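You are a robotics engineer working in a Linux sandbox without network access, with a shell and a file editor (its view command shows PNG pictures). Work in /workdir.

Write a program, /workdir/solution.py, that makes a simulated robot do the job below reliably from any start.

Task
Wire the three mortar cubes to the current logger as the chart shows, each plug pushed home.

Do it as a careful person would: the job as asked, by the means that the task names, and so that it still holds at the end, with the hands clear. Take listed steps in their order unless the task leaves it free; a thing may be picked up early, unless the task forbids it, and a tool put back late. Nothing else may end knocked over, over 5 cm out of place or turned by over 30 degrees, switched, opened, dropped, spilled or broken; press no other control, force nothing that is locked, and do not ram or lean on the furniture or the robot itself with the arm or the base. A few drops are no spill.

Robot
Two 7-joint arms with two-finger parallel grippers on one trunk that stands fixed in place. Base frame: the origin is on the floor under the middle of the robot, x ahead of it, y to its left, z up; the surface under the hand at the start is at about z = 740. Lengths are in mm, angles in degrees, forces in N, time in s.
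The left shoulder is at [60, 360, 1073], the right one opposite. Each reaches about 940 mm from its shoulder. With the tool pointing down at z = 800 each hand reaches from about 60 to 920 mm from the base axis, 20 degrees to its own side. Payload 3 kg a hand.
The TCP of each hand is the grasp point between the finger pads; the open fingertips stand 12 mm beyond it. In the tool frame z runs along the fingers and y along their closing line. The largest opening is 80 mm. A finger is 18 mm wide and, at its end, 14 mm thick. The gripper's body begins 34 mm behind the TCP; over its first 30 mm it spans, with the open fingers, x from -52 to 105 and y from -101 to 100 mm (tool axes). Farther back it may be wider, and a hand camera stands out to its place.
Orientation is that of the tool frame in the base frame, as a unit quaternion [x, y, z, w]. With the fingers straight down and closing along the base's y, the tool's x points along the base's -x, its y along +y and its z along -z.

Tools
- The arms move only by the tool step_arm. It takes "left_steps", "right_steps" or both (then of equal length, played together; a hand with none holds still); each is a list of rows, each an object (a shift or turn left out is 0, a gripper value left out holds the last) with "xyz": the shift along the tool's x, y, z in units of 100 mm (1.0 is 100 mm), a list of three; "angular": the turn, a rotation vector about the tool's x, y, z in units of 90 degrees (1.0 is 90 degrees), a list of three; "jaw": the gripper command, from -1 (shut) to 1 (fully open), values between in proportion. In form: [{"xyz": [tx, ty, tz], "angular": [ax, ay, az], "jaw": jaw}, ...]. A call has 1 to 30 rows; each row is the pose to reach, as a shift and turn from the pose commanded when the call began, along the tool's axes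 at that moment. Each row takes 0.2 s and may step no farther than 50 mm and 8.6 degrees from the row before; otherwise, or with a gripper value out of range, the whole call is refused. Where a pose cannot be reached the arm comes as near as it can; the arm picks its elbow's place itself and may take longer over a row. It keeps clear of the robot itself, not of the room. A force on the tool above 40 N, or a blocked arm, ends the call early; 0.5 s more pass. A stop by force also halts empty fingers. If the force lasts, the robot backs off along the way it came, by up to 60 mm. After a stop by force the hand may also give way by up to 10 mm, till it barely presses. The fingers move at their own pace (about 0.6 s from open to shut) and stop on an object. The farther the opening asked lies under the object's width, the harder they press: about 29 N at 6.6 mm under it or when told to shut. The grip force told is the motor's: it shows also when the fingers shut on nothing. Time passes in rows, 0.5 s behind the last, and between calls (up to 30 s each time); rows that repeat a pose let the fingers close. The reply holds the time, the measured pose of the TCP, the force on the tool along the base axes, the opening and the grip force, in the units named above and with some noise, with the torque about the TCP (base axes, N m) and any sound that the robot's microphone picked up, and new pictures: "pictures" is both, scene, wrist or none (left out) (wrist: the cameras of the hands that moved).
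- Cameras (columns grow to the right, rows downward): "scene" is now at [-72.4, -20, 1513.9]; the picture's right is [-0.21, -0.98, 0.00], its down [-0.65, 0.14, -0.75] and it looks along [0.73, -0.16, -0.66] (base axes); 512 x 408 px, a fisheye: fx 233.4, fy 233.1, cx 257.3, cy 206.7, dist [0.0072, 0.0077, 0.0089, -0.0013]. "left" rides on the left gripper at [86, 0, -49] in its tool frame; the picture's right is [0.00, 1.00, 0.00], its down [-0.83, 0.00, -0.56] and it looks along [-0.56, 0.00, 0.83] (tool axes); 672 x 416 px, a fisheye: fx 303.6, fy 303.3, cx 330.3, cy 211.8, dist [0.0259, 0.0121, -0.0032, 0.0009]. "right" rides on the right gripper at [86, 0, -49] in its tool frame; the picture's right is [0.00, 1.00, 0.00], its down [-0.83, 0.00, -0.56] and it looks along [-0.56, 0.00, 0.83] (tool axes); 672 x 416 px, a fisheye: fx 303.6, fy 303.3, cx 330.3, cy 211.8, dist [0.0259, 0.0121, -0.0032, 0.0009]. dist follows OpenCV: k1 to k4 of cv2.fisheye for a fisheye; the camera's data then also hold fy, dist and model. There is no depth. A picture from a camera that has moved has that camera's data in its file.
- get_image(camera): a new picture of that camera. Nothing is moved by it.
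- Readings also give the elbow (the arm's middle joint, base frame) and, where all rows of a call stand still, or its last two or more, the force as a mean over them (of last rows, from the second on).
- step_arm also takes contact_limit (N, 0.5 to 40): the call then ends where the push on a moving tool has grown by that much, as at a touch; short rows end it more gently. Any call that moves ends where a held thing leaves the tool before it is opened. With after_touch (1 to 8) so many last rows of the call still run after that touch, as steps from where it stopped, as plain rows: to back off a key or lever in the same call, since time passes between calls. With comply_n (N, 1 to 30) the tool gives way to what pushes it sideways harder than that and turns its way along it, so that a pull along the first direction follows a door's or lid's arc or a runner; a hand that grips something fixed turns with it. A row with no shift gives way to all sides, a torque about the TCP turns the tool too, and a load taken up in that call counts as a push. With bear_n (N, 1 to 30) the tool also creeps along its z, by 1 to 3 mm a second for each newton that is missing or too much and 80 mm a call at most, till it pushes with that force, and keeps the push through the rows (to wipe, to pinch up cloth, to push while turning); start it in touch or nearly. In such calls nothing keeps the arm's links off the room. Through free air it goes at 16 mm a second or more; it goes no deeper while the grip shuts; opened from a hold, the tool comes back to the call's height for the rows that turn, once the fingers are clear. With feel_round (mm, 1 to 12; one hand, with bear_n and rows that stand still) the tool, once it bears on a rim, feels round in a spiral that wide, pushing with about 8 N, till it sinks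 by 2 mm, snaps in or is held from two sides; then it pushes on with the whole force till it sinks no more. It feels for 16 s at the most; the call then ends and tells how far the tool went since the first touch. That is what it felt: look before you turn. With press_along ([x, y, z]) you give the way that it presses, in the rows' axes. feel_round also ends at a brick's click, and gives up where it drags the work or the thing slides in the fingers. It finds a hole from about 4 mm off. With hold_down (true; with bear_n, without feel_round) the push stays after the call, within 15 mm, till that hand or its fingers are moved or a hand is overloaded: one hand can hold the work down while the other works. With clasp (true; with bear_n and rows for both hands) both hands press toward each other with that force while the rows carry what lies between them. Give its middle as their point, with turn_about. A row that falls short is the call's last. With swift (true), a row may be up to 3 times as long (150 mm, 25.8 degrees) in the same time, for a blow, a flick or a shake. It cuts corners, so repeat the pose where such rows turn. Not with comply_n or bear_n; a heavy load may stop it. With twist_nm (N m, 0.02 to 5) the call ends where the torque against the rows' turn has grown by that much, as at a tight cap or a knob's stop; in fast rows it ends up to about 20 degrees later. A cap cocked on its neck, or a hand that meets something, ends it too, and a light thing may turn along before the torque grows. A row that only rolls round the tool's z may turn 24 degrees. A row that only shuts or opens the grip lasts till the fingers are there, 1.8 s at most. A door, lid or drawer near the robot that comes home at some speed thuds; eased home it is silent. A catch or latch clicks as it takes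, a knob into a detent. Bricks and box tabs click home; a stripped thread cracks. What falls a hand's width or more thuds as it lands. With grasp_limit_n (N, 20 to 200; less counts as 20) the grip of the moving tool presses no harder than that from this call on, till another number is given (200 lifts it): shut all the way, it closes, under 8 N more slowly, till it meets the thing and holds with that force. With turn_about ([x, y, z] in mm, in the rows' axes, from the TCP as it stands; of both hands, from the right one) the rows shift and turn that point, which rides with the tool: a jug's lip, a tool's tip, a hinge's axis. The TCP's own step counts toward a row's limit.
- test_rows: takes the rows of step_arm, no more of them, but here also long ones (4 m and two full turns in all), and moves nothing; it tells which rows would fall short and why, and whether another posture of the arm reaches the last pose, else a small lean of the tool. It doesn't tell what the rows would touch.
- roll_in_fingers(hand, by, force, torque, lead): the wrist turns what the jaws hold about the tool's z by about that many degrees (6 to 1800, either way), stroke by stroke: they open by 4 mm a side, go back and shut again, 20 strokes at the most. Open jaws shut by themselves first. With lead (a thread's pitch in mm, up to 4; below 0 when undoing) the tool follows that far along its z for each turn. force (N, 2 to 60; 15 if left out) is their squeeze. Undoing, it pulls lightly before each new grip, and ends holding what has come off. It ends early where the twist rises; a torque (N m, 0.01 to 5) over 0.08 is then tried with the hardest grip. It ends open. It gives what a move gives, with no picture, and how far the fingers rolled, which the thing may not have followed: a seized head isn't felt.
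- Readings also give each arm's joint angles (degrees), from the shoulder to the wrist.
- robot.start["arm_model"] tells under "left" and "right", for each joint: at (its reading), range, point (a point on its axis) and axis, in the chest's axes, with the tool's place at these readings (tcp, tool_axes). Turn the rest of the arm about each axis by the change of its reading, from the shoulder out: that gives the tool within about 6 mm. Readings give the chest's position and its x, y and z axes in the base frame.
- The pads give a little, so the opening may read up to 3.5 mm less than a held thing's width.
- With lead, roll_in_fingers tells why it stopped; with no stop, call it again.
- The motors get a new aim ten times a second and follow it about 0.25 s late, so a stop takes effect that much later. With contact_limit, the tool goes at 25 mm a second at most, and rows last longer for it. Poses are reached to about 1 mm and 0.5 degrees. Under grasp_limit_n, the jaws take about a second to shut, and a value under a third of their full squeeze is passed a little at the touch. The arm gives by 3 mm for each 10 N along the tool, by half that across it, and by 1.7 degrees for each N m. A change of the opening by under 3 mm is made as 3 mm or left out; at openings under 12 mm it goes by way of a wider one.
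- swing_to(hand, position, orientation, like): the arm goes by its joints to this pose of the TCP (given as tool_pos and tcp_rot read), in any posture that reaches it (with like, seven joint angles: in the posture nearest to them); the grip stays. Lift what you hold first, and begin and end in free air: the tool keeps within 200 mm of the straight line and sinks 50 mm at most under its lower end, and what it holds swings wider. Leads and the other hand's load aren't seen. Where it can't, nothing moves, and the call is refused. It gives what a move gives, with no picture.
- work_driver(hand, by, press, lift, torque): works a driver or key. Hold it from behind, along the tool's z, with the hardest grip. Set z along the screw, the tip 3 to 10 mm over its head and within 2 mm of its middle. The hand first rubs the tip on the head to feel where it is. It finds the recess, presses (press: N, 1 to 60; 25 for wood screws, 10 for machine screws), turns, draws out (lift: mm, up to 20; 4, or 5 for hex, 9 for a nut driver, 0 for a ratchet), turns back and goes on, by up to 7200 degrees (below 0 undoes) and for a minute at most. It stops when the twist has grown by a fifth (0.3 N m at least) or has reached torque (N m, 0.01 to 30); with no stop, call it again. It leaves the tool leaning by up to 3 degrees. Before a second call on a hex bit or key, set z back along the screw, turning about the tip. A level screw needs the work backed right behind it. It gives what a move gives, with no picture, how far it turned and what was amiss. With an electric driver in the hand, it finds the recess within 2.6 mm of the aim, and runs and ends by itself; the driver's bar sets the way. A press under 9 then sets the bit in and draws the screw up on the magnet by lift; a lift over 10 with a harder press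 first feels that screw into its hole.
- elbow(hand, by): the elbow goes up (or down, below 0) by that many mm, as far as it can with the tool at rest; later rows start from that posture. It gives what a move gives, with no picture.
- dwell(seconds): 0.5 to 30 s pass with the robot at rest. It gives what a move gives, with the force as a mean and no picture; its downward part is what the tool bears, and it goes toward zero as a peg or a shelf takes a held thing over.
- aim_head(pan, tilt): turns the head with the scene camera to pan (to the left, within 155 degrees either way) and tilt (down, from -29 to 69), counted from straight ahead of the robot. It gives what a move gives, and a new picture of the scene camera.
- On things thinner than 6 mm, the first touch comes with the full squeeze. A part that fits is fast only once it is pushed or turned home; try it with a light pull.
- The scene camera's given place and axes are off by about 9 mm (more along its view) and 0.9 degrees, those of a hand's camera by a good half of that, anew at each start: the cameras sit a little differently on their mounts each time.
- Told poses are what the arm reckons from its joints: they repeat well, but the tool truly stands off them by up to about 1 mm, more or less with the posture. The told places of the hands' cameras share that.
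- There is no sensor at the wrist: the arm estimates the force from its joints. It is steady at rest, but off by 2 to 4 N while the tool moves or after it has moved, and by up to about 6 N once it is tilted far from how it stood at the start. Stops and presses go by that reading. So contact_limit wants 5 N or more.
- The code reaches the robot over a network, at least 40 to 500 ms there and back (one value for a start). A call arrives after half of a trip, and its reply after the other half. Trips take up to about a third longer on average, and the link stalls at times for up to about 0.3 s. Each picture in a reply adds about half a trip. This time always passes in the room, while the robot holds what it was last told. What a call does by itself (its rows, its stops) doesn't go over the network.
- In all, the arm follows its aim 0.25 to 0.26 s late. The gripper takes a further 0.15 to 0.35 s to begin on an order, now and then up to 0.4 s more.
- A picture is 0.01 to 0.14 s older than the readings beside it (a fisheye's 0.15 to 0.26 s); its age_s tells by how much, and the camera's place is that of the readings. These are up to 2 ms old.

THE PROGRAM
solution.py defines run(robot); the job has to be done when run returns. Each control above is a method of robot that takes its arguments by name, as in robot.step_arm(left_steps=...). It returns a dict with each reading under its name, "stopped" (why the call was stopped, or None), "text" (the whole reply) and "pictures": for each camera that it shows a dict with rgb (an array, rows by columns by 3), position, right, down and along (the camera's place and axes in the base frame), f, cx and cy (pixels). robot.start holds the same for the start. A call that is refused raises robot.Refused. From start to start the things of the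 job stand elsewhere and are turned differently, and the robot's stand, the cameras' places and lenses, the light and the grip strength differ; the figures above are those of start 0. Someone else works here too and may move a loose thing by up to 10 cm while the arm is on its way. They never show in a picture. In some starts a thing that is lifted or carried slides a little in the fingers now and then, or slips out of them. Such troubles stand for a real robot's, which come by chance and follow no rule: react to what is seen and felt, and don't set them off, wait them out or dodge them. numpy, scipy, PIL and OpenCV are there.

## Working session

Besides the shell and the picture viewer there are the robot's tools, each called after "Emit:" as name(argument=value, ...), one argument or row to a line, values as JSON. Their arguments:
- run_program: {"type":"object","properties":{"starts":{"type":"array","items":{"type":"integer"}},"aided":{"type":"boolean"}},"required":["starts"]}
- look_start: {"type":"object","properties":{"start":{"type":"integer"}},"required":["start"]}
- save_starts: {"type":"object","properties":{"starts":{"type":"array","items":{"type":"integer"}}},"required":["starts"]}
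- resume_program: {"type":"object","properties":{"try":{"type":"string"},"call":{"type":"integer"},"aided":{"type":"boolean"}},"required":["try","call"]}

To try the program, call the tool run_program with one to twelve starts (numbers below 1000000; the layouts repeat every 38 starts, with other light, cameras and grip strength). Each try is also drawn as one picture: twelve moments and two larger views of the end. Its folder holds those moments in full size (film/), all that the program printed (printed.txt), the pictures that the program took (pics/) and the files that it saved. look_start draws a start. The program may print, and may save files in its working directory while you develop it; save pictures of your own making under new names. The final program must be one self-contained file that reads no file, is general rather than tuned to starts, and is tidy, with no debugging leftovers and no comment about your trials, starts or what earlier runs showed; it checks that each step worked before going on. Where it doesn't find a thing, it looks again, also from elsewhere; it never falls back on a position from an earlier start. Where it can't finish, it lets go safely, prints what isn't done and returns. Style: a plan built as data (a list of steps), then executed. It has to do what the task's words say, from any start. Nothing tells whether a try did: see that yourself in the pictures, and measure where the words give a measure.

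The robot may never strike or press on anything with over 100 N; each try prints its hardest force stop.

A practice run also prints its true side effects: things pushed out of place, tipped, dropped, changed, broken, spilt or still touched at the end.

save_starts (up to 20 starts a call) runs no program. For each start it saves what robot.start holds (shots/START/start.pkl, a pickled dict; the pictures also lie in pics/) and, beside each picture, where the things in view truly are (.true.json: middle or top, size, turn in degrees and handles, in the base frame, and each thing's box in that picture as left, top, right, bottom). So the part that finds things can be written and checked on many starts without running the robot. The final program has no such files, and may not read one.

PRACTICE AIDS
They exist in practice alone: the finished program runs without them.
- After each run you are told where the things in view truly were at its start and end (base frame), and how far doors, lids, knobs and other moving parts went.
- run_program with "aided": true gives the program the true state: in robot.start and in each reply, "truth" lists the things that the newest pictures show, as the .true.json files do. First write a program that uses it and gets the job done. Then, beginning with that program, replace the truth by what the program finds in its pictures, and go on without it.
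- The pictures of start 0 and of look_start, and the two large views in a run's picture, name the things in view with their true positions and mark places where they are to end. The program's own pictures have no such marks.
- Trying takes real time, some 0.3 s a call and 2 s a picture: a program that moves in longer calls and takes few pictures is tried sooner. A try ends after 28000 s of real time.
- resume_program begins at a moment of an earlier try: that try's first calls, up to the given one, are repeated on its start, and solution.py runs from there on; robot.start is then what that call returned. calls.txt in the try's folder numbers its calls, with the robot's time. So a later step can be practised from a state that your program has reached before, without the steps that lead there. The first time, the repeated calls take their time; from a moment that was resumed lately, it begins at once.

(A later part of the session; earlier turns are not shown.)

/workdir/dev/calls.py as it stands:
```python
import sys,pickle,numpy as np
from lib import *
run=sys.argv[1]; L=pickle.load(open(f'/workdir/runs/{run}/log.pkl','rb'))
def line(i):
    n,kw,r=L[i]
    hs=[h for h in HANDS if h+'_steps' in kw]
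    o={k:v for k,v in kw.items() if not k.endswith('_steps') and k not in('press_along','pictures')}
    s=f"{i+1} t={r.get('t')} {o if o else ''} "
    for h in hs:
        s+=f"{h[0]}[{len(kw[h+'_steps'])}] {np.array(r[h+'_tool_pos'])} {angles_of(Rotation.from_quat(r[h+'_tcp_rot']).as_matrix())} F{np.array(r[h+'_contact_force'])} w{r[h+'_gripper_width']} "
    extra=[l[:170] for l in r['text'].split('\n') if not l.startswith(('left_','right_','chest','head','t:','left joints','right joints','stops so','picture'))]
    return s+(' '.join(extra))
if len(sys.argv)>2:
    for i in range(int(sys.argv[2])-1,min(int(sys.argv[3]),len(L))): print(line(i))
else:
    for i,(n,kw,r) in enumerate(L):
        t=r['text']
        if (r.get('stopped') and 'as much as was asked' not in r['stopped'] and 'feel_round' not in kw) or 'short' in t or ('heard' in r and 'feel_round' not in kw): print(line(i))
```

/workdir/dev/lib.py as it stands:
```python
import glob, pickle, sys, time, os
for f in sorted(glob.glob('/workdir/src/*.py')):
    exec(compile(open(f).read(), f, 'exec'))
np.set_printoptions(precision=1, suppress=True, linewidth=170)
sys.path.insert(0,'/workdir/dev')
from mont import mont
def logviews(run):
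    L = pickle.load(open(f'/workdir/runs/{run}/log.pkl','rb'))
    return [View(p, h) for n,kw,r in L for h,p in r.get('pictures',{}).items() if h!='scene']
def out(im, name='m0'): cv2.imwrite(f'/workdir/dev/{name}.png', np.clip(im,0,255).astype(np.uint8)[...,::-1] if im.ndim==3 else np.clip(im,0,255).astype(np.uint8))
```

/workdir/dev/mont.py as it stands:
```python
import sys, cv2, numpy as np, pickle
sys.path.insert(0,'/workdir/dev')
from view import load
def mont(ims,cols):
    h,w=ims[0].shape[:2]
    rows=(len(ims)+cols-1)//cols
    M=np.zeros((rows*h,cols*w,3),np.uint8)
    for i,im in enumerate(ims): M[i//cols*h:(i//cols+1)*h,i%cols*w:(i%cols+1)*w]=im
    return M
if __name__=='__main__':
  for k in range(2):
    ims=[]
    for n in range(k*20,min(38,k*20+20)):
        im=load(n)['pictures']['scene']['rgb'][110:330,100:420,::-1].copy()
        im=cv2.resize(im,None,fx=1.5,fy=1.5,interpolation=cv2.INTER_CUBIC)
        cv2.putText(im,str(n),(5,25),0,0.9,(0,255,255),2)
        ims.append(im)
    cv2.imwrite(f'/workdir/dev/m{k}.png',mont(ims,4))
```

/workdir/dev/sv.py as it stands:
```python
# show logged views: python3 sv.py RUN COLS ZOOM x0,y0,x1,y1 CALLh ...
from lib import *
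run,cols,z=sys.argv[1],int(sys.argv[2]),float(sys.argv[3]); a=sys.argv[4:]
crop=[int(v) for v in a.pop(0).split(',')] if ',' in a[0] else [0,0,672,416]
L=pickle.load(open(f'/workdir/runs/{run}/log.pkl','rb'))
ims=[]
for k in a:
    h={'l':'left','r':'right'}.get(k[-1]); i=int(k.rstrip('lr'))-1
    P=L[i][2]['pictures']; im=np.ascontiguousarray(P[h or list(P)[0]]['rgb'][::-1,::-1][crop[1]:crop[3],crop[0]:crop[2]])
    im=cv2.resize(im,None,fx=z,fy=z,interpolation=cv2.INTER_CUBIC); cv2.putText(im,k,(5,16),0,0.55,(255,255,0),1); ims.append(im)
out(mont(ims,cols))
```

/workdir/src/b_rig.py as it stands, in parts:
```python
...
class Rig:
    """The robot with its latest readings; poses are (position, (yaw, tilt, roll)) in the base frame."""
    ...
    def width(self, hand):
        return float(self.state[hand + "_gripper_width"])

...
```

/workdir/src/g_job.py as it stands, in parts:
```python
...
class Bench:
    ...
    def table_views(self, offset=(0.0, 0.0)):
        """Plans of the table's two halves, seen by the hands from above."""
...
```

```bash
cd /workdir; cp -r src old/src_016; cat > dev/dbg.py <<'EOF'

import pickle, time
_call = Rig.call
LOG = []
AUDIT = []
_LOGFILE = open('log.stream', 'wb')
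def _logged(self, name, **kw):
    r = _call(self, name, **kw)
    LOG.append(None)
    pickle.dump((name, kw, r), _LOGFILE); _LOGFILE.flush()
    if r.get('t', 0) > CAP: raise RuntimeError('time cap')
    return r
Rig.call = _logged
def save_log(job=None):
    if job: pickle.dump((job.rig.mount, AUDIT), open('audit.pkl', 'wb'))
    import resource
    note('maxrss MB', resource.getrusage(resource.RUSAGE_SELF).ru_maxrss // 1024)
np.set_printoptions(precision=1, suppress=True, linewidth=170)
NOTES = open('notes.txt', 'w')
def note(*a):
    print(*[str(x).replace('np.float64','').replace('array','') for x in a], file=NOTES, flush=True)
SCANS = []
def audit_call():
    SCANS.append(len(LOG))
def audit(job):
    AUDIT.append(dict(call=SCANS[-1], things=[dict(vars(t), plugged=list(t.plugged)) for t in job.things],
        ends=[dict(colour=e['colour'], place=e['place'].copy(), yaw=e['yaw'], seen=e['seen'], score=e['score'], socket=e['socket'] and (job.things.index(e['socket'][0]), e['socket'][1])) for e in job.ends]))
    pickle.dump((job.rig.mount, AUDIT), open('audit.pkl', 'wb'))
CAP = 2400
def final_looks(job):
    job.table_views()
    audit(job)
    note("end t", job.rig.state["t"])
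EOF
cat >> dev/lib.py <<'EOF'
def load(run):
    p=f'/workdir/runs/{run}/'
    if os.path.exists(p+'log.pkl'): return pickle.load(open(p+'log.pkl','rb'))
    f=open(p+'log.stream','rb'); L=[]
    try:
        while True: L.append(pickle.load(f))
    except Exception: pass
    return L
def note(*a): pass
EOF
sed -i "s#pickle.load(open(f'/workdir/runs/{run}/log.pkl','rb'))#load(run)#" dev/calls.py dev/sv.py
python3 dev/sum.py 016_start0 016_start2 016_start7 016_start12
```

```text
== 016_start0
36s c16 r2>L4 (613,19,-105) rake/l 0.04
62s c29 r2>L4 (560,16,-104) cable/l 0.37 lay.
109s c48 r2>L4 (453,-54,-114) plug/l 0.0. F17! S14 r
183s c77 r3>B0 (653,6,-102) rake/l 0.06
212s c90 r3>B0 (556,6,-128) cable/l 0.06 lay.
260s c109 r3>B0 (464,-93,-152) plug/l 0.0.. F22 S8! r
338s c139 b10>L1 (588,-188,86) plug/r 0.31 F21!
390s c159 b11>C1 (636,-187,82) rake/r 0.04
418s c172 b11>C1 (556,-178,98) rake/l 0.04
449s c188 b11>C1 (536,-177,100) plug/r 3.48 F15 S34 r S1 L! r
539s c227 b8>L5 (552,-71,71) cable/r 1.15 lay
590s c245 b8>L5 (518,-122,20) move/l 1.82 lay
642s c268 b8>L5 (569,-173,12) plug/r 0.0 F11 S9!
698s c294 b9>B1 (535,-66,78) plug/r 0.44... <a cable was caught>
741s c315 b9>B1 (530,-60,81) plug/r 0.58... <a cable was caught>
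795s c336 b9>B1 (524,-61,84) move/l 0.42 lay.... <a cable was caught>
849s c361 b9>B1 (514,-62,84) plug/r 0.42.... <a cable was caught>
893s c383 b9>B1 (507,-60,90) move/l 0.24 lay. r
950s c408 b9>B1 (560,-66,94) plug/r 0.04 F9 S47 r <a plug has come out of its socket>
1035s c439 b9>B1 (667,174,33) <a plug was not where it had been seen>
1048s c445 b7>A1 (544,22,-96) plug/l 0.96. F49 S13 L! r
1129s c474 b6>L3 (515,18,-82) plug/l 0.0. F13 S6!
1192s c501 r5>C0 (488,-108,81) plug/r 0.72 F16 S6 L! r
1262s c530 r4>L0 (442,-153,-172) plug/r 0.68 F12 S48 r S2 L! r
1381s c579 r0>A0 (472,7,-76) plug/l 0.0 F12 S4 L L! r
1455s c608 r1>L2 (413,10,-88) plug/l 0.62.. F11 S4 L! r r r r r
1557s c651 b9>B1 (663,140,70) rake/l 0.28
1585s c664 b9>B1 (598,146,84) cable/r 0.18 lay
1634s c685 b9>B1 (596,181,16) plug/l 0.0. F14 S0 L! r r r r
== 016_start2
36s c16 b8>C1 (499,-182,38) plug/r 0.0 F56 S15 L! r
117s c46 b9>L1 (465,-137,36) plug/l 0.0. F15 S10 L! r
201s c81 r4>L4 (647,-12,-78) plug/r 0.0 F11 S23 r S1 L! r
291s c118 r5>B0 (693,-12,-128) rake/l 0.2
327s c134 r5>B0 (623,-21,-152) move/l 0.08 lay.
372s c154 r5>B0 (636,-106,-144) plug/l 0.0. F20 S49 r <a plug has come out of its socket> r
464s c190 r5>B0 (723,144,-108) <a plug lies where it cannot be taken> r
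480s c197 r5>B0 (723,144,-108) <a plug lies where it cannot be taken> r
496s c204 r5>B0 (723,144,-108) <a plug lies where it cannot be taken> r
511s c211 r5>B0 (723,144,-108) <a plug lies where it cannot be taken>
521s c216 b10>B1 (643,-158,110) rake/r 0.07.
549s c230 b10>B1 (593,-157,107) plug/r 0.03 touch0.5 w14.1 <a plug could not be taken>
586s c245 b10>B1 (595,-157,110) plug/r 0.39 touch4.6 w13.7 <a plug could not be taken>
623s c260 b10>B1 (596,-157,112) move/l 0.14 lay
672s c282 b10>B1 (640,-139,112) plug/r 0.03. F13 S1 L!
743s c310 b11>L5 (700,-125,108) rake/r 0.09.
773s c324 b11>L5 (624,-126,144) plug/r 0.6 F13 S5!
843s c351 r3>C0 (599,-190,103) plug/r 0.49..... <a cable was caught>
897s c375 r3>C0 (587,-192,107) cable/r 0.0 lay
954s c393 r3>C0 (498,-296,162) plug/r 0.0 F6...... <a cable was caught> r
1062s c435 r3>C0 (689,-273,0) <a plug was not where it had been seen>
1072s c440 r3>C0 (683,-292,-2) <a plug was not where it had been seen>
1086s c446 r3>C0 (683,-292,-1) <a plug was not where it had been seen>
1103s c455 r3>C0 (685,-302,2) <a plug was not where it had been seen>
1137s c470 r3>C0 (685,-302,2) UNSEEN <the plug was not found>
1144s c473 r2>L0 (557,-195,107) plug/r 0.0 F14 S1 L!
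1213s c500 b7>A1 (544,-11,-100) cable/l 0.37 lay
1257s c518 b7>A1 (577,-66,-100) plug/l 0.37 F54 S21! r
1338s c546 b6>L3 (517,-14,-98) move/r 0.13 lay
1394s c569 b6>L3 (556,-45,-70) plug/r 0.0 F8 S15!
1456s c595 r1>A0 (459,16,-154) plug/l 0.57 F11 S8 L! r
1532s c624 r0>L2 (476,77,-88) plug/l 0.38. F10 S8! r r r r
1630s c664 r5>B0 (738,139,-98) cable/l 0.68 lay
1677s c682 r5>B0 (577,222,-91) plug/l 0.0 F12 S7! r
== 016_start7
39s c16 b10>C1 (534,-162,34) plug/r 0.0 F19 S42! r
118s c46 b11>L1 (504,-117,50) plug/l 0.01 F20! S22 r
200s c74 r4>L4 (721,-22,-104) rake/l 0.2
240s c90 r4>L4 (636,-22,-103) move/r 0.25 touch0.2 w13.4 <a plug could not be taken>
274s c105 r4>L4 (632,-22,-98) move/r 0.51 lay
322s c124 r4>L4 (576,-55,-80) plug/r 0.0 F17 S14! r
396s c151 r5>B0 (761,-36,-114) rake/r 0.56
428s c164 r5>B0 (702,-25,-152) move/r 0.38 lay.... <a cable was caught>
476s c186 r5>B0 (702,-26,-152) move/r 0.07 lay... <a cable was caught>
522s c207 r5>B0 (700,-27,-150) rake/l 0.6
560s c223 r5>B0 (696,-50,-120) plug/l 0.52... <a cable was caught>
622s c248 r5>B0 (696,-52,-122) rake/r 0.04
651s c261 r5>B0 (672,-47,-134) plug/l 0.0 F18 S27 r S2 L! r
757s c302 b9>B1 (708,-156,104) rake/r 0.04
788s c315 b9>B1 (641,-152,100) move/r 1.2 lay
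837s c335 b9>B1 (585,-171,122) plug/l 0.0 F10 F10 S44 r <a plug has come out of its socket>
956s c376 b9>B1 (776,112,-36) rake/l 0.7
987s c389 b9>B1 (680,147,2) plug/l 0.0 F15 S3 L!
1052s c416 b8>L5 (763,-125,107) rake/r 0.11...
1087s c432 b8>L5 (670,-128,148) plug/r 0.52.. F12 S4 L!
1162s c462 b7>A1 (578,13,-100) cable/l 0.55 lay
1207s c480 b7>A1 (651,-59,-73) plug/l 0.0 F22 S4 L! r
1291s c511 b6>L3 (584,1,-112) cable/l 0.0 lay
1346s c532 b6>L3 (644,-44,-144) plug/r 0.0. F19!
1407s c554 r1>C0 (637,-226,98) cable/r 0.25 lay
1453s c572 r1>C0 (560,-223,100) plug/r 0.0. F16 S6 L!
== 016_start12
32s c14 b6>C1 (518,-144,46) plug/r 0.0 F15 S0 L!
100s c43 b7>L1 (512,-120,122) plug/r 0.0 F13 S18! r
175s c73 b8>B1 (639,-22,101) rake/l 0.04
201s c86 b8>B1 (592,-28,98) plug/l 0.52 F13 S41 r S1 L! r
300s c126 b9>L5 (695,-6,27) cable/l 0.12 lay
348s c147 b9>L5 (637,22,33) plug/r 0.46 F8 F22 S31 r <a plug has come out of its socket>
442s c189 b9>L5 (741,-102,-2) cable/r 0.06 <a cable could not be pinched>
469s c203 b9>L5 (740,-96,2) rake/l 0.79
502s c219 b9>L5 (740,-96,2) cable/r 0.12 <a cable could not be pinched>
528s c233 b9>L5 (740,-96,3) rake/l 0.98
563s c249 b9>L5 (740,-96,2) cable/r 0.18 <a cable could not be pinched>
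589s c263 r0>L2 (618,113,-110) plug/l 0.0 F13 S6!
648s c289 r1>A0 (653,86,-144) rake/l 0.69
674s c302 r1>A0 (627,82,-150) plug/l 0.0 F14 S4 L!
747s c330 b10>L3 (577,196,-120) plug/l 0.0 F18!
804s c350 b11>A1 (672,164,-10) plug/l 0.0 F14 S4!
862s c376 r5>C0 (574,-7,110) plug/r 0.95 touch8.0 w17.4 <a plug could not be taken>
897s c389 r5>C0 (575,-9,113) cable/r 0.43 lay
941s c407 r5>C0 (570,48,104) plug/r 0.0 F12 S1 L!
1010s c434 r4>L0 (540,-9,108) plug/r 0.5 F16!
1070s c455 r2>B0 (510,87,-100) plug/l 0.92 F15 S5!
1138s c482 r3>L4 (506,103,-85) plug/l 0.0 F14 S1 L! r r r r
1237s c525 b9>L5 (741,-104,-2) rake/l 0.59 r
1276s c543 b9>L5 (740,-96,4) rake/l 1.06 r
1317s c560 b9>L5 (738,-96,0) rake/l 1.01 r
1355s c577 b9>L5 (738,-96,0) cable/r 0.25 <a cable could not be pinched>
1378s c590 b9>L5 (740,-96,4) cable/r 0.31 <a cable could not be pinched>
1403s c604 b9>L5 (740,-97,3) cable/r 0.37 <a cable could not be pinched>
1428s c618 b9>L5 (740,-97,4) cable/r 0.18 <a cable could not be pinched> r
1459s c634 b9>L5 (740,-97,4) rake/l 1.74 r r r r r
1522s c664 b9>L5 (739,-97,4) cable/r 0.25 <a cable could not be pinched> r
1549s c679 b9>L5 (740,-96,2) rake/l 1.82
1580s c694 b9>L5 (739,-96,3) cable/r 0.43 lay... <a cable was caught>
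1616s c714 b9>L5 (739,-95,2) cable/r 0.25 <a cable could not be pinched>
1641s c728 b9>L5 (739,-95,0) rake/l 1.82 r
1679s c746 b9>L5 (739,-94,-2) cable/r 0.31 <a cable could not be pinched>
1703s c759 b9>L5 (735,-94,-2) cable/r 0.37 <a cable could not be pinched>
1728s c773 b9>L5 (735,-94,-2) cable/r 0.43 <a cable could not be pinched> r
```

```bash
cd /workdir; for r in 016_start0 016_start2 016_start7 016_start12 016_start11 016_start14 016_start19 016_start4 016_start13 016_start15; do echo == $r; grep -E "^ feel|wiggle|shove" runs/$r/notes.txt | sed -E 's/ +/ /g' | awk '/^ feel/{if(l)print l; l=$0; sub(/ None/,"",l); next} {l=l" |"$0} END{print l}' | sed -E 's/\{[^}]*\}//; s/call //g' | cut -c1-250; done | grep -E "==|wiggle" | python3 -c "
import sys,re
for l in sys.stdin:
    if l.startswith('=='): print(l.strip()); continue
    v=re.findall(r'\[([^\]]*)\]',l)
    m=re.search(r'shove width (\S+) went \[([^\]]*)\]',l)
    w=re.search(r'wiggle \[([^\]]*)\] \[([^\]]*)\]',l)
    print('r',l.split()[1],'pin',v[0],'| wig',w[1],'F',w[2],'|',(m[1]+' '+m[2]) if m else '-')
" | cut -c1-120
```

```text
== 016_start0
r 4 pin 22.7 2.6 -0.8 | wig -0.1 -0.3 -0.4 F 0.4 2.4 6.3 | 1.6  8.1 -0.5 -1. 
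r 4 pin 15.4 -1.1 -0.1 | wig  0. 0.1 -0.6 F  2.4 -3. 6.1 | 2.0 34.9 -0.7 -0.8
r 4 pin 11.6 -0.9 1.1 | wig -0.1 0. -0.4 F -2.3 -1.9 6.5 | 2.0  9.2 0.6 -3.3
r 4 pin  9.3 -3.3 -3.2 | wig  0. 0.8 -1.3 F -0.6 -4.2 5.6 | 0.0 47.1 0.5 1.2
r 4 pin 49.8 0.4 -2.1 | wig -0.2 -0.3 -0.6 F  2.5 -0.6 4.9 | 2.0 13.3 0.1 -1.5
r 4 pin 13.7 0.2 -0.  | wig  0. -0.1 -0.3 F 2.8 1.1 3.9 | 1.6  6.2 -0.8 -1. 
r 4 pin 16.8 1.1 -0.2 | wig -0.1 0. -0.3 F  1.7 -1.6 6.6 | 2.0  6.8 5.6 -0.7
r 4 pin 12.3 -0.3 0.6 | wig -0.3 0.2 -1.6 F  3.3 -1.6 5.  | 2.3 48.6 7.8 -1.4
r 4 pin 12.9 0.5 0.3 | wig -0.1 0. -0.4 F 0.7 0.6 5.4 | 2.0  4.5 2.2 -1.1
r 4 pin 11.6 -0. 0.5 | wig -0.1 0.2 -0.6 F 0.5 0.5 3.4 | 1.6  4.9 -3.1 -1.5
r 4 pin 14.5 0.3 -1.3 | wig -0.1 0. -0.3 F  1. -1. 5.1 | 2.0  0.8 -0. -1. 
== 016_start2
r 4 pin 56.1 -3.6 -1.9 | wig -0.1 0. -0.4 F  2.2 -0.6 6.5 | 0.7 15.8 1.7 -2. 
r 4 pin 15.5 -0.6 -0.4 | wig -0.1 0. -0.3 F 1.1 0.5 4.2 | 1.9 10.8 0. -0.8
r 4 pin 11.8 -0.8 -0.1 | wig -0.1 0. -0.4 F -1. -0.6 8.2 | 1.5 23.3 -2.8 -1.5
r 4 pin 20.9 1.7 -0.9 | wig -0.4 0.1 -1.9 F  1.2 -0.8 3.2 | 0.0 49.5 -1.6 4.2
r 4 pin 13.5 -1. -0.  | wig -0.2 0. -0.4 F 2.8 0.4 5.9 | 1.9  1.6 1.9 -1.3
r 4 pin 13. -0.7 -2.  | wig  0. 0.2 -0.3 F 0.8 1.1 8.  | 1.5  5.4 0.9 -1.2
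r 4 pin 6.4 4.7 2.6 | wig -1.1 0.1 -2.4 F  3.4 -2. -3.4 | -
r 4 pin 14. -0.4 0.1 | wig -0.1 0.1 -0.4 F  2. -0.5 5.3 | 1.9  1.5 1.5 -2. 
r 4 pin 54.3 -0.3 -2.9 | wig -0.1 0. -0.5 F  0.9 -2.2 4.3 | 1.9 21.8 -0.3 -1.8
r 4 pin  8.5 -1.3 0.7 | wig -0.1 0. -0.3 F 1.9 1.1 7.5 | 1.9 15.7 -1.1 -0.9
r 4 pin 11. 0.9 -0.3 | wig -0.3 -0.1 -1.2 F  1.3 -1.8 4.6 | 1.5  8.1 4. -1.9
r 4 pin 10.9 -0.2 -0.  | wig -0.1 -0.1 -0.4 F 0.7 1.1 4.5 | 1.5  8. -3.7 -2. 
r 4 pin 12.5 -0.4 0.3 | wig -0.1 0. -0.4 F 1.4 0. 4.5 | 2.2  7.1 -0.9 -1.8
== 016_start7
r 4 pin 19.3 -1.7 -1.3 | wig -0.1 -0.1 -0.3 F 1.2 0.9 6.8 | 0.8 42.4 -0.2 -1.3
r 4 pin 17.2 -1.8 -1.2 | wig -1. 0.1 -0.3 F 1.7 0.1 6.8 | 1.4 14.4 -0.8 -1.1
r 4 pin 18.9 1.6 -0.4 | wig -0.1 0.1 -0.2 F  2.1 -2.2 4.8 | 1.3 27.2 -0.6 -0.9
r 4 pin 10.6 -4.1 0.2 | wig -2.3 0.4 -5.2 F  0.5 -2.1 -2.  | -
r 4 pin 10.9 -2.1 2.9 | wig -0.2 0. -0.4 F  2. -2.4 3.8 | 0.0 44.8 -0.1 -1.2
r 4 pin 15.5 0.6 -1.  | wig  0. 0. -0.9 F 2. 0. 1.9 | 1.0  3.4 -1.2 -0.8
r 4 pin 12.4 -0. 0.1 | wig -0.2 -0.2 -0.6 F 4.6 1. 4.7 | 0.8  4.6 0.5 -1.5
r 4 pin 22. -0.8 0.1 | wig -0.1 0. -0.4 F  3.2 -0.4 3.4 | 1.0  4. -1.5 -2.9
r 4 pin 16.3 2.8 0.3 | wig -0.1 0. -0.4 F 1.6 0.5 6.  | 1.0  6.2 4.7 -1.4
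== 016_start12
r 4 pin 15.2 -1.5 -0.2 | wig -0.1 0. -0.3 F -0.5 -1.2 6.8 | 1.5  0.7 0.7 -1.4
r 4 pin 13.3 -0.5 0.2 | wig -0.1 0.1 -0.4 F  2. -1.6 5.9 | 1.5 18.3 5.6 -0.7
r 4 pin 13.7 -0.5 0.3 | wig -0.3 0.2 -0.5 F  6.5 -2.3 5.1 | 1.5 41.3 -4.9 -1.3
r 4 pin  8.9 0.1 -0.4 | wig -1.9 0. -4.9 F -0.3 -0.4 0.4 | -
r 4 pin 22.3 -4.4 -1.8 | wig -0.1 0.1 -0.4 F  1.5 -0.7 6.5 | 0.9 31.4 -3.2 -0.6
r 4 pin 13.7 0.3 -0.1 | wig -0.1 0. -0.5 F  1.7 -1.1 5.1 | 1.5  6.1 -1.6 -1.4
r 4 pin 14.6 0.9 -0.  | wig -0.1 0. -0.4 F  0.9 -2.1 5.4 | 1.3  4.4 1.2 -1.7
r 4 pin 14.3 0.1 -0.1 | wig -0.1 0. -0.5 F 2.2 0.1 5.1 | 1.8  4.1 0.8 -0.5
r 4 pin 12.4 -1.4 -0.4 | wig -0.1 0. -0.4 F  1. -0.4 5.8 | 1.8  1.5 1.3 -1.8
r 4 pin 15. -0.2 -0.5 | wig -0.1 0.1 -0.3 F -0.2 0.5 7.6 | 1.8  5. -0.1 -0.8
r 4 pin 14.4 -0. 0.4 | wig -0.1 -0.1 -0.4 F 1.8 0.2 5.6 | 2.0  1.3 -1.8 -0.9
== 016_start11
r 4 pin 12.3 -0.9 -0.3 | wig -0.1 0. -0.4 F 2.5 1.8 6.3 | 2.0  3.3 1.3 -1. 
r 4 pin 14. -1.4 0.1 | wig  0.1 0. -0.7 F -1.1 -0.6 8.  | 2.0 50.6 -0.7 -0.7
r 4 pin  9.8 -0.8 -0.9 | wig -0.1 0. -0.2 F 1.8 1.6 7.  | 2.0  4.2 -1.1 -0.6
r 4 pin 16.1 2.6 -0.8 | wig -0.1 0. -0.3 F -1. 0.3 5.1 | 1.7  4.1 3.7 -1.4
r 4 pin 15.1 -1.1 -0.1 | wig -0.2 0. -0.7 F 2.4 1.2 5.9 | 2.0 31.8 -1.7 -1.3
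r 4 pin 12.2 -0.5 1.1 | wig -0.2 0. -0.4 F 0.5 0.2 4.5 | 2.4  6.6 -1. -1.6
r 4 pin 12. -0.5 1.1 | wig -0.1 -0.2 -0.5 F 0.2 0.7 6.6 | 2.0  4.1 -1. -1.1
r 4 pin 13.9 -1.2 -0.2 | wig -0.1 0. -0.4 F  0.1 -0.9 5.7 | 1.7  2.2 0.5 -2.5
r 4 pin 19.8 -1.3 0.  | wig -0.1 -0.1 -0.6 F 2.7 1.7 5.7 | 2.0 20.3 -1.5 -1.2
r 4 pin  7.5 -0.7 1.2 | wig -0.4 -0.1 -1.  F  2.3 -0.6 3.5 | 2.0  6.4 0.9 -0.3
== 016_start14
r 4 pin 17.4 -1. -0.6 | wig -0.1 -0.1 -1.1 F  0.3 -1.4 4.4 | 2.0 52.5 1. -0.6
r 4 pin 14.4 0.2 -0.4 | wig -0.1 0. -0.6 F  1.5 -0.4 5.2 | 2.0 12.6 1.5 -0.2
r 4 pin 19.3 1.6 -1.7 | wig -0.4 -0.2 -0.8 F 2. 1.1 5.  | 1.2 35.6 3. -0.9
r 4 pin 13.8 0.4 0.1 | wig  0. 0. -0.4 F  2.6 -0.5 5.7 | 2.0 35.7 -7.5 -1.5
r 4 pin 12.3 0.6 0.9 | wig -0.1 -0.1 -0.5 F 2.5 1.3 3.5 | 1.6  3.8 -1.2 -1.3
r 4 pin 10.6 -0.1 0.6 | wig -0.1 -0.1 -0.5 F 2.4 0. 4.7 | 1.6  7.3 1.2 -1.8
r 4 pin 13.4 0.4 -0.1 | wig -0.2 -0.2 -1.1 F 0.8 0.9 4.7 | 2.0  5.9 -1.2 -1.1
r 4 pin 16.6 1.6 -0.3 | wig  0.1 -0.3 -0.8 F 3.7 3.4 3.1 | 2.0 46. 2.8 -1.8
r 4 pin 15. 2.1 -0.2 | wig -0.1 0. -0.3 F 2.1 0. 4.8 | 2.0  5.2 4.2 -2.3
r 4 pin 12.9 0.3 -0.3 | wig -0.1 0.1 -0.4 F  4.1 -0.3 3.8 | 2.0  2.2 -0.6 -1.9
== 016_start19
r 4 pin 62.2 -0.3 -0.8 | wig -0.2 0. -0.5 F 0.8 0.4 5.6 | 1.6 16.1 0. -2.1
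r 4 pin 13.3 -0.2 -0.2 | wig -0.1 -0.2 -0.9 F  3.3 -0.3 3.7 | 1.2  6.3 -0.9 -0.6
r 4 pin 14.9 -0.9 0.  | wig -0.1 0.1 -0.4 F  2.1 -1.7 6.2 | 1.6  1.4 3. -0.6
r 4 pin 15.3 -1.4 0.8 | wig -0.1 0.1 -0.4 F -1.3 -0.4 5.7 | 1.6 27. -3.4 -1.2
r 4 pin 13. 0.5 -0.3 | wig -0.4 -0.1 -0.8 F -0.9 2.2 5.4 | 1.6  1.6 -1.7 -0.6
r 4 pin  9.2 0.4 -0.4 | wig -0.1 0.2 -1.1 F 2.2 1. 4.4 | 2.2  7.6 -1.8 -1.4
r 4 pin 26.4 -0. 0.4 | wig -0.1 0. -0.4 F  0.9 -1.9 6.1 | 1.9  2.7 0.6 -1.4
r 4 pin 18.2 0.1 1.2 | wig -0.1 0. -0.2 F  5.9 -0.8 5.9 | 1.6 17. 5.1 -1.8
r 4 pin 13. -0.1 0.6 | wig -0.1 -0.1 -0.4 F 1.1 0.4 3.6 | 1.6  4.1 -2.9 -1.5
r 4 pin 14.5 -2.4 0.6 | wig  0. 0.1 -0.2 F  0.5 -2.1 6.9 | 0.9  3.6 -1.4 -1.1
r 4 pin 13.3 -1. 0.9 | wig -0.1 0.1 -0.3 F  2.5 -2.2 7.4 | 1.6  1.1 0.9 -1.2
== 016_start4
r 4 pin 15.8 0.6 0.4 | wig -0.1 0. -0.5 F 2.9 0. 7.2 | 1.3 24. 0.7 -1.5
r 4 pin 13.5 0.5 0.  | wig -0.1 -0.1 -0.4 F 1.9 1.3 5.9 | 0.8  3.3 -0.7 -1.3
r 4 pin 13.2 0.3 -0.8 | wig -0.1 0.1 -0.2 F 1.8 0.3 4.5 | 1.1  7.7 1.1 -2.2
r 4 pin 10.8 -1.2 -4.4 | wig 0. 0. 0. F 2.4 0.7 8.6 | 1.1 57.1 -1.2 0.1
r 4 pin 13.4 0.4 0.6 | wig  0. 0. -0.3 F 1.3 1.3 7.2 | 2.7  2.6 -1. -1.2
r 4 pin 15. 0.5 0.1 | wig -0.1 0.1 -0.4 F 2.2 0.7 5.4 | 1.1  9.7 3.7 -1.6
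r 4 pin 13.9 0.1 0.5 | wig -0.2 0. -0.6 F 3.5 0.2 5.8 | 0.6  6.5 1. -1.7
== 016_start13
r 4 pin 11.5 0.7 -0.4 | wig  0.1 -0.1 -0.7 F  2. -0.2 5.1 | 2.6 20.7 -6.2 -1.5
r 4 pin 39.2 1.6 -2.6 | wig -0.1 0. -0.5 F  2.3 -1.5 5.5 | 2.1  8.9 -1.1 -0.7
r 4 pin 12.7 -0.8 0.1 | wig -0.1 0.1 -0.6 F 1. 0. 5.8 | 2.0  4.1 -1.4 -2.7
r 4 pin 36.2 0.3 -0.7 | wig -0.1 0. -0.4 F  0.9 -0.6 5.1 | 2.3  5.7 0.5 -1.2
r 4 pin 16.2 -0.8 -0.5 | wig -0.1 0.3 -0.7 F  0.3 -0.7 3.7 | 2.2 35.8 6.6 -0.5
== 016_start15
r 4 pin 12.5 0.4 -0.  | wig -0.1 0.1 -0.5 F 1.9 0.1 3.8 | 1.1  7.4 3.1 -1. 
r 4 pin 13.8 0.5 -0.5 | wig -0.1 0. -0.3 F  1.7 -0.2 3.7 | 1.5  5.7 -1.2 -1.2
r 4 pin 13.4 0. -0.6 | wig -0.1 0. -0.5 F  5.9 -1.7 5.3 | 2.3 32.9 -1.1 -1.9
r 4 pin 14. -0.3 0.4 | wig -0.1 0.1 -0.4 F  0.4 -1.6 3.2 | 1.5  2.5 0.9 -1.9
r 4 pin 13. 2.5 -1.1 | wig -0.1 0. -0.3 F  2.3 -0.5 4.9 | 1.9  6.6 5.2 -3.3
r 4 pin 15. 0.2 0.4 | wig -0.1 0. -0.3 F 0.6 2.2 5.6 | 1.5  5.6 -0.9 -0.8
r 4 pin 13.9 -0.4 0.  | wig -0.2 0. -0.4 F  0.4 -1.2 4.8 | 1.9  1.3 0.5 -1.7
r 4 pin 13.2 0.7 -0.2 | wig -0.3 -0.2 -1.6 F 0.9 1. 6.2 | 1.5  1.7 -0.5 -1.1
```

```bash
cd /workdir/dev; python3 calls.py 016_start0 414 426 | cut -c1-420; echo; python3 calls.py 016_start2 166 178 | cut -c1-420
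```

```text
414 t=964.1  r[5] [561.5 -76.2 754.1] [90.5 10.1  0. ] F[ 0.1 -2.1  0.9] w10.5 
415 t=966.2 {'contact_limit': 5.0} r[3] [ 562.  -112.2  759.7] [90.5 10.1  0. ] F[ 0.6 -0.4 -0.3] w10.5 
416 t=971.9 {'contact_limit': 5.0} r[7] [ 561.4 -112.   885.3] [90.5 10.1  0. ] F[-0.2 -2.1 -0.9] w10.5 
417 t=981.6 {'contact_limit': 5.0} r[13] [605.4 108.8 903.5] [-3.8 10.1 -0.4] F[-0.5 -2.9  0.9] w10.5 
418 t=982.6  r[2] [605.6 108.7 904. ] [-3.7 10.1 -0.3] F[-0.6 -2.7  0.8] w10.5 
419 t=985.1  r[7] [640.3 137.4 808. ] [-4.4 10.   0. ] F[ 0.  -1.2  0.8] w10.5 
420 t=986.4  r[3] [654.6 135.9 807.2] [-4.4 10.   0. ] F[-0.6 -1.8  0.8] w10.5 
421 t=997.8 {'bear_n': 12.0, 'feel_round': 4} r[10] [674.9 131.5 804.3] [-4.1 10.3  0.3] F[-0.7 -2.2  1.1] w10.1 the right tool went since the first touch: [7.0, -4.2, -2.6] stopped in row 10 (right hand): the force on the tool passed its limit at 40 N (the readings are from after the stop); the commanded pose is now the measured one
422 t=999.1  r[3] [674.9 132.3 803. ] [-4.2 10.4  1.1] F[-0.6 -4.2  5.6] w10.1 
423 t=1000.2  r[2] [673.4 132.3 804. ] [-4.1 10.2  0.2] F[ 1.  -2.4  0.6] w10.1 
424 t=1001.9  r[4] [673.5 132.2 803.9] [-4.1 10.2  0.2] F[ 1.  -2.4  0.7] w22.2 
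425 t=1003.1  r[3] [653.  134.  806.3] [-4.1 10.3  0.3] F[ 1. -2.  0.] w22.2 
426 t=1004.8  r[4] [653.  134.2 806.6] [-4.1 10.3  0.3] F[ 0.8 -2.1  0.1] w0.0 

166 t=401.8 {'contact_limit': 5.0} l[5] [ 639.5 -107.4  884.3] [-148.1   10.    -0. ] F[ 0.2 -0.3 -1.2] w10.4 
167 t=411.5 {'contact_limit': 5.0} l[21] [642.  119.6 905.1] [ 3.6 10.   0. ] F[ 1.  -0.4 -0.2] w10.4 
168 t=412.6  l[2] [642.1 119.7 905. ] [ 3.6 10.   0. ] F[ 0.8 -0.4 -0.1] w10.4 
169 t=415.9 {'contact_limit': 5.0} l[4] [642.2 179.9 904.8] [ 3.6 10.   0. ] F[ 0.3 -0.2 -0.6] w10.4 
170 t=417.0  l[2] [642.2 179.7 904.6] [ 3.6 10.   0. ] F[ 0.3 -0.1 -0.6] w10.4 
171 t=419.3  l[7] [677.1 151.9 807.9] [ 3.6 10.   0. ] F[-0.4  0.7 -1.4] w10.4 
172 t=420.6  l[3] [691.7 152.9 807.7] [ 3.6 10.   0. ] F[ 0.4  1.  -0.4] w10.4 
173 t=429.3 {'bear_n': 12.0, 'feel_round': 4} l[10] [724.4 156.1 808.8] [3.7 7.3 0.8] F[-0.5  0.5  0.5] w10.4 the left tool went since the first touch: [20.1, 2.5, 1.1] stopped in row 10 (left hand): it sank and bears again, or is held from two sides; the commanded pose is now the measured one
174 t=430.6  l[3] [724.  156.2 806.9] [3.7 7.5 1.3] F[ 1.2 -0.8  3.2] w10.4 
175 t=431.7  l[2] [722.7 156.2 807.9] [3.9 7.3 0.7] F[-0.4  0.6 -1.4] w10.4 
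176 t=433.3  l[4] [722.8 156.2 808. ] [3.9 7.3 0.7] F[-0.4  0.7 -1.4] w22.6 
177 t=434.6  l[3] [699.1 155.  805.5] [3.7 7.4 0.7] F[-0.2  0.2 -0.5] w22.6 
178 t=436.5  l[4] [698.8 155.4 805.6] [3.9 7.4 0.8] F[ 0.3 -0.1 -0.5] w0.0 
```

```bash
cd /workdir/dev; python3 calls.py 016_start7 345 370 | cut -c1-330; echo; python3 calls.py 016_start12 155 176 | cut -c1-330
```

```text
345 t=871.0  l[5] [ 587.5 -175.1  753.4] [122.9  10.1  -0. ] F[-0.5 -1.5 -0.6] w10.2 
346 t=877.0 {'contact_limit': 5.0} l[8] [ 586.9 -174.6  884.9] [122.9  10.1  -0. ] F[ 0.3 -2.8 -2.4] w10.2 
347 t=886.3 {'contact_limit': 5.0} l[22] [668.4  23.8 899.1] [-74.7   9.8  -0. ] F[-0.2 -2.  -1.8] w10.2 
348 t=890.5 {'contact_limit': 5.0} l[9] [702.6 104.6 905.3] [-8.2 10.  -0.2] F[-1.6 -1.8 -2.6] w10.2 
349 t=891.6  l[2] [702.7 104.4 905.2] [-7.7 10.  -0.2] F[-1.6 -2.  -2.5] w10.2 
350 t=894.1  l[7] [736.  130.3 808.3] [-7.7 10.1 -0.2] F[-0.4 -2.1 -1.3] w10.2 
351 t=895.5  l[3] [750.7 128.7 808.1] [-7.7 10.  -0.2] F[-0.6 -1.9 -2.8] w10.2 
352 t=900.9 {'bear_n': 12.0, 'feel_round': 4} l[10] [771.9 121.3 808.4] [-8.3  9.5 -0.4] F[ 0.2 -1.6 -1.9] w10.2 the left tool went since the first touch: [6.1, -5.1, 0.9] stopped in row 10 (left hand): it sank and bears again, or is held from two sides; the commanded pose is now the measured one
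353 t=902.2  l[3] [769.6 121.7 803.2] [-8.3  9.5 -0.4] F[ 0.5 -2.1 -2. ] w10.2 
354 t=903.4  l[2] [769.8 121.6 807.3] [-8.3  9.5 -0.4] F[-0.2 -1.7 -2. ] w10.2 
355 t=905.7  l[8] [725.2 127.6 808.1] [-8.3  9.5 -0.4] F[ 1.5 -1.1 -2.2] w10.2 
356 t=909.5 {'contact_limit': 5.0} l[5] [724.9 128.6 884.2] [-8.3  9.5 -0.4] F[-0.8 -1.7 -3.1] w10.2 
357 t=911.6 {'contact_limit': 5.0} l[2] [712.8 103.6 905.3] [-8.4 10.   0. ] F[ 0.  -1.7 -2. ] w10.2 
358 t=912.8  l[2] [712.7 103.8 905. ] [-8.3 10.   0. ] F[-0.1 -1.9 -1.9] w10.2 
359 t=915.2  l[7] [742.6 120.9 807.9] [-7.8 10.  -0. ] F[-0.8 -1.9 -0.7] w10.2 
360 t=916.5  l[3] [757.2 119.1 807.3] [-7.8 10.  -0. ] F[-0.5 -1.8 -2.1] w10.2 
361 t=926.0 {'bear_n': 12.0, 'feel_round': 4} l[10] [778.8 113.9 811.5] [-7.8  9.  -0.2] F[-1.8 -0.9 -0.9] w10.2 the left tool went since the first touch: [6.3, -2.3, 4.4] stopped in row 10 (left hand): it sank and bears again, or is held from two sides; the commanded pose is now the measured one
362 t=927.4  l[3] [778.6 113.9 811.1] [-7.8  9.7 -0.3] F[ 2.  -2.4  3.8] w10.2 
363 t=928.5  l[2] [776.7 114.6 811.1] [-7.9  9.  -0.2] F[-0.2 -2.3  0.7] w10.2 
364 t=930.2  l[4] [776.8 114.6 811.1] [-7.9  9.  -0.2] F[ 0.5 -2.3  0. ] w22.2 
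365 t=931.5  l[3] [754.2 117.7 806.7] [-7.9  9.1 -0.3] F[ 0.4 -2.2 -0.6] w22.2 
366 t=933.5  l[4] [754.2 117.7 806.6] [-7.9  9.  -0.2] F[ 0.2 -2.2 -0.7] w0.0 
367 t=940.2 {'contact_limit': 22.0} l[30] [798.6 111.5 805.6] [-7.7  8.6 -0.2] F[-10.2   0.9   0.1] w0.0 
368 t=941.5 {'contact_limit': 11.118364093574902} l[30] [798.6 111.4 805.4] [-7.7  8.8 -0.2] F[-1.  -2.1 -1. ] w0.0 stopped in row 3 (left hand): the force on the tool changed by as much as was asked; the commanded pose now lies on the row's line, as far along as the tool got
369 t=943.5  l[4] [796.6 108.1 806.2] [-7.7  8.9 -0.4] F[-7.5 -6.7 -0.7] w21.3 
370 t=945.0  l[4] [799.2 111.3 851.1] [-7.7  9.1 -0.3] F[-0.5 -1.8 -2.2] w22.1 

155 t=369.5 {'contact_limit': 5.0} r[8] [634.   23.3 884.5] [27.9 10.   0.1] F[ 1.1 -0.4 -1.8] w10.6 
156 t=372.9 {'contact_limit': 5.0} r[6] [622.3 -42.8 904.7] [-9.8 10.2  0.1] F[-0.8  0.5  0.5] w10.6 
157 t=373.9  r[2] [622.3 -42.7 904.7] [-9.7 10.4  0.1] F[-0.7  0.7  0.5] w10.6 
158 t=376.4  r[8] [656.9 -78.1 791.4] [-10.   10.1  -0. ] F[-1.3  0.   1.4] w10.6 
159 t=377.6  r[3] [671.8 -81.3 790.8] [-10.  10.  -0.] F[-1. -1. -1.] w10.6 
160 t=381.5 {'bear_n': 12.0, 'feel_round': 4} r[10] [691.8 -84.1 791. ] [-9.9  9.5 -0.1] F[-0.8  0.5 -0.2] w10.6 the right tool went since the first touch: [6.9, -1.6, 0.4] stopped in row 10 (right hand): it sank and bears again, or is held from two sides; the commanded pose is now the measured one
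161 t=382.7  r[3] [689.9 -84.1 786.1] [-9.9  9.3 -0.1] F[-0.3 -0.4  0.4] w10.6 
162 t=383.7  r[2] [690.  -84.  790.1] [-9.9  9.3 -0.1] F[ 0.1 -0.8  0.1] w10.6 
163 t=386.0  r[8] [645.5 -76.1 790.4] [-9.9  9.3 -0.1] F[ 0.6 -0.5  1.3] w10.6 
164 t=390.4 {'contact_limit': 5.0} r[6] [644.7 -76.4 884.6] [-9.9  9.3 -0.1] F[ 0.5  0.8 -0.6] w10.6 
165 t=392.7 {'contact_limit': 5.0} r[3] [628.5 -42.6 905.5] [-9.9  9.9 -0.1] F[ 0.7 -0.6  0.7] w10.6 
166 t=393.7  r[2] [628.5 -42.9 905.1] [-9.9  9.8 -0.1] F[ 0.6 -0.7  0.4] w10.6 
167 t=396.2  r[8] [663.6 -83.4 791. ] [-8.3 10.2  0.1] F[-0.1 -0.6  1.6] w10.6 
168 t=397.4  r[3] [678.3 -85.3 790.6] [-8.3 10.1  0. ] F[-1.1  1.1 -0.6] w10.6 
169 t=403.2 {'bear_n': 12.0, 'feel_round': 4} r[10] [710.6 -94.4 789.9] [-7.8  9.  -1.1] F[-2.1  0.6  1.9] w10.3 the right tool went since the first touch: [18.9, -7.0, -1.5] stopped in row 10 (right hand): it sank and bears again, or is held from two sides; the commanded pose is now the measured one
170 t=404.6  r[4] [710.5 -94.3 789.5] [-7.9  9.5 -1. ] F[ 1.5 -0.7  6.5] w10.3 
171 t=405.6  r[2] [710.1 -94.4 789.8] [-7.6  9.2 -1. ] F[ 4.3  0.2 -0.3] w10.3 
172 t=407.9  r[4] [710.1 -94.4 789.8] [-7.7  9.  -1.1] F[-0.7 -0.6  0.4] w22.2 
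173 t=409.1  r[3] [683.9 -90.8 785.8] [-7.9  9.  -1.1] F[ 1.3 -1.2 -0.5] w22.2 
174 t=410.9  r[4] [683.8 -90.6 785.7] [-7.9  9.  -1.1] F[ 1.5 -1.3 -0.7] w0.9 
175 t=416.6 {'contact_limit': 22.0} r[30] [714.4 -98.2 785.1] [-7.5  8.6 -1.6] F[-4.9 -4.1  0.3] w0.9 stopped in row 26 (right hand): the force on the tool changed by as much as was asked; the commanded pose now lies on the row's line, as far along as the tool got
176 t=419.3  r[4] [714.  -99.6 785.4] [-7.5  8.6 -1.6] F[-0.5  0.2 -0.5] w22.0 
```

```bash
cd /workdir/dev; python3 - <<'EOF'
from lib import *
ims=[]
for run,calls in (('016_start7',(349,358,370)),('016_start12',(157,166,177)),('016_start2',(168,170,None)),('016_start0',(418,None))):
    L=load(run)
    for c in calls:
        if c is None:
            c=calls[-2]+1
            while not L[c-1][2].get('pictures'): c+=1
        P=L[c-1][2]['pictures']; im=np.ascontiguousarray(P[list(P)[0]]['rgb'])[30:330,140:540].copy()
        cv2.putText(im,f'{run[4:]} {c}',(5,16),0,0.55,(255,255,0),1); ims.append(im)
    del L
out(mont(ims,3))
EOF
```

```text
(no output)
```

View /workdir/dev/m0.png

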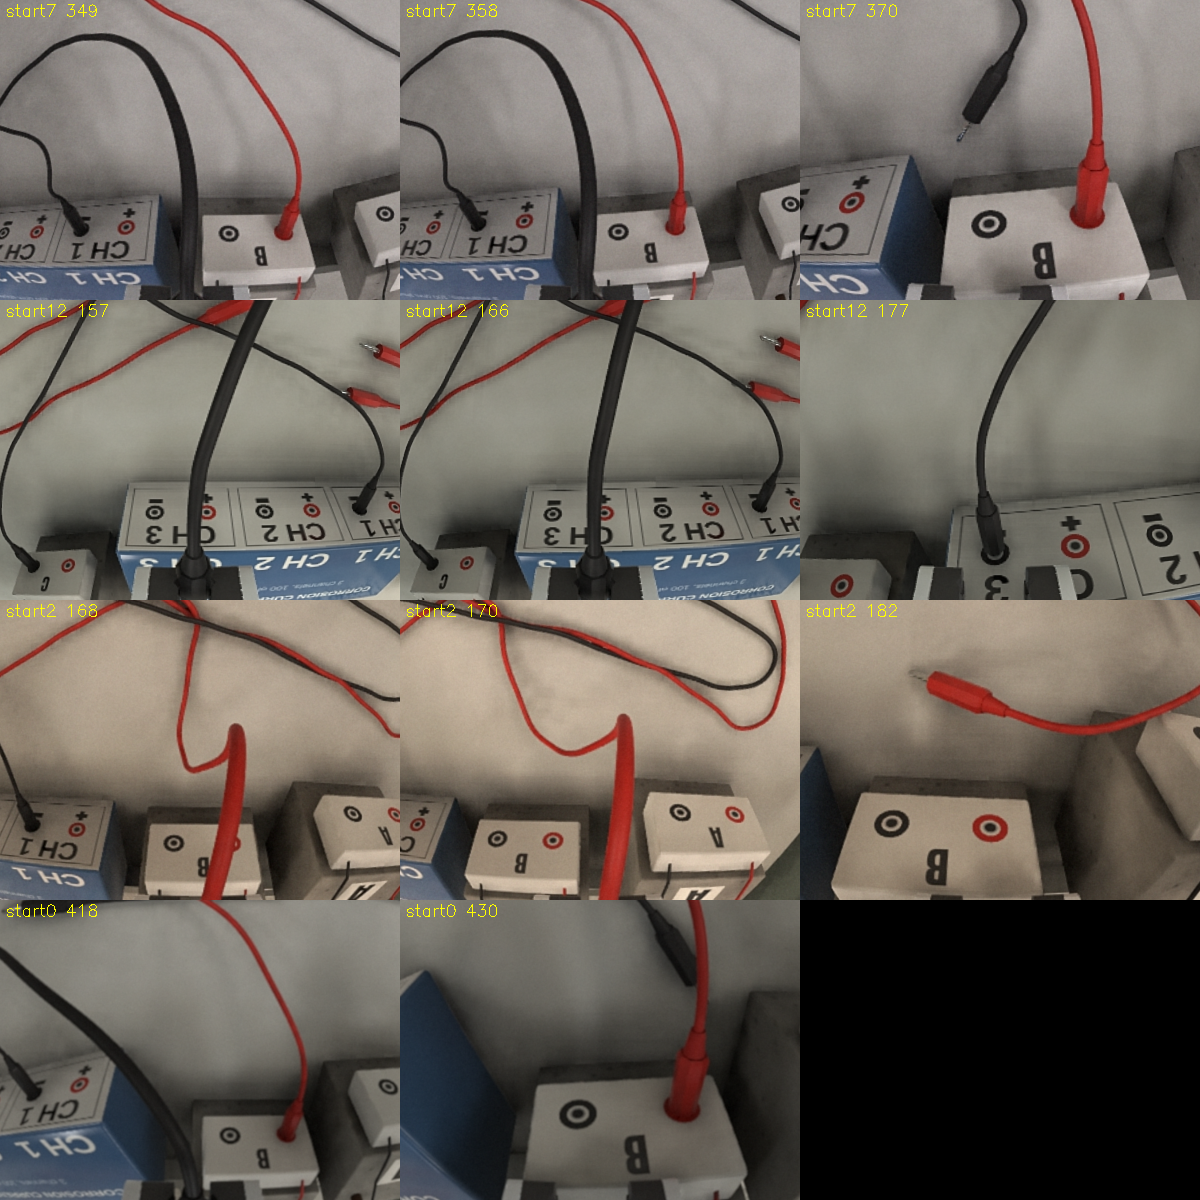

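```bash
cd /workdir/dev; python3 - <<'EOF'
from lib import *
ims=[]
for run,calls in (('016_start7',(349,358,)),('016_start12',(157,166,)),('016_start2',(168,170)),('016_start0',(418,))):
    L=load(run)
    good=[i+1 for i,(n,kw,r) in enumerate(L) if r.get('pictures') and len(r['pictures'])==1 and 9<r.get(list(r['pictures'])[0]+'_gripper_width',0)<12]
    for c in list(calls)+good[:2+(len(calls)==1)]:
        P=L[c-1][2]['pictures']; im=np.ascontiguousarray(P[list(P)[0]]['rgb'])[256:416,260:400].copy()
        im=cv2.resize(im,None,fx=2,fy=2,interpolation=cv2.INTER_CUBIC)
        cv2.putText(im,f'{run[4:]} {c}',(5,16),0,0.55,(255,255,0),1); ims.append(im)
    del L
out(mont(ims,4))
EOF
```

```text
(no output)
```

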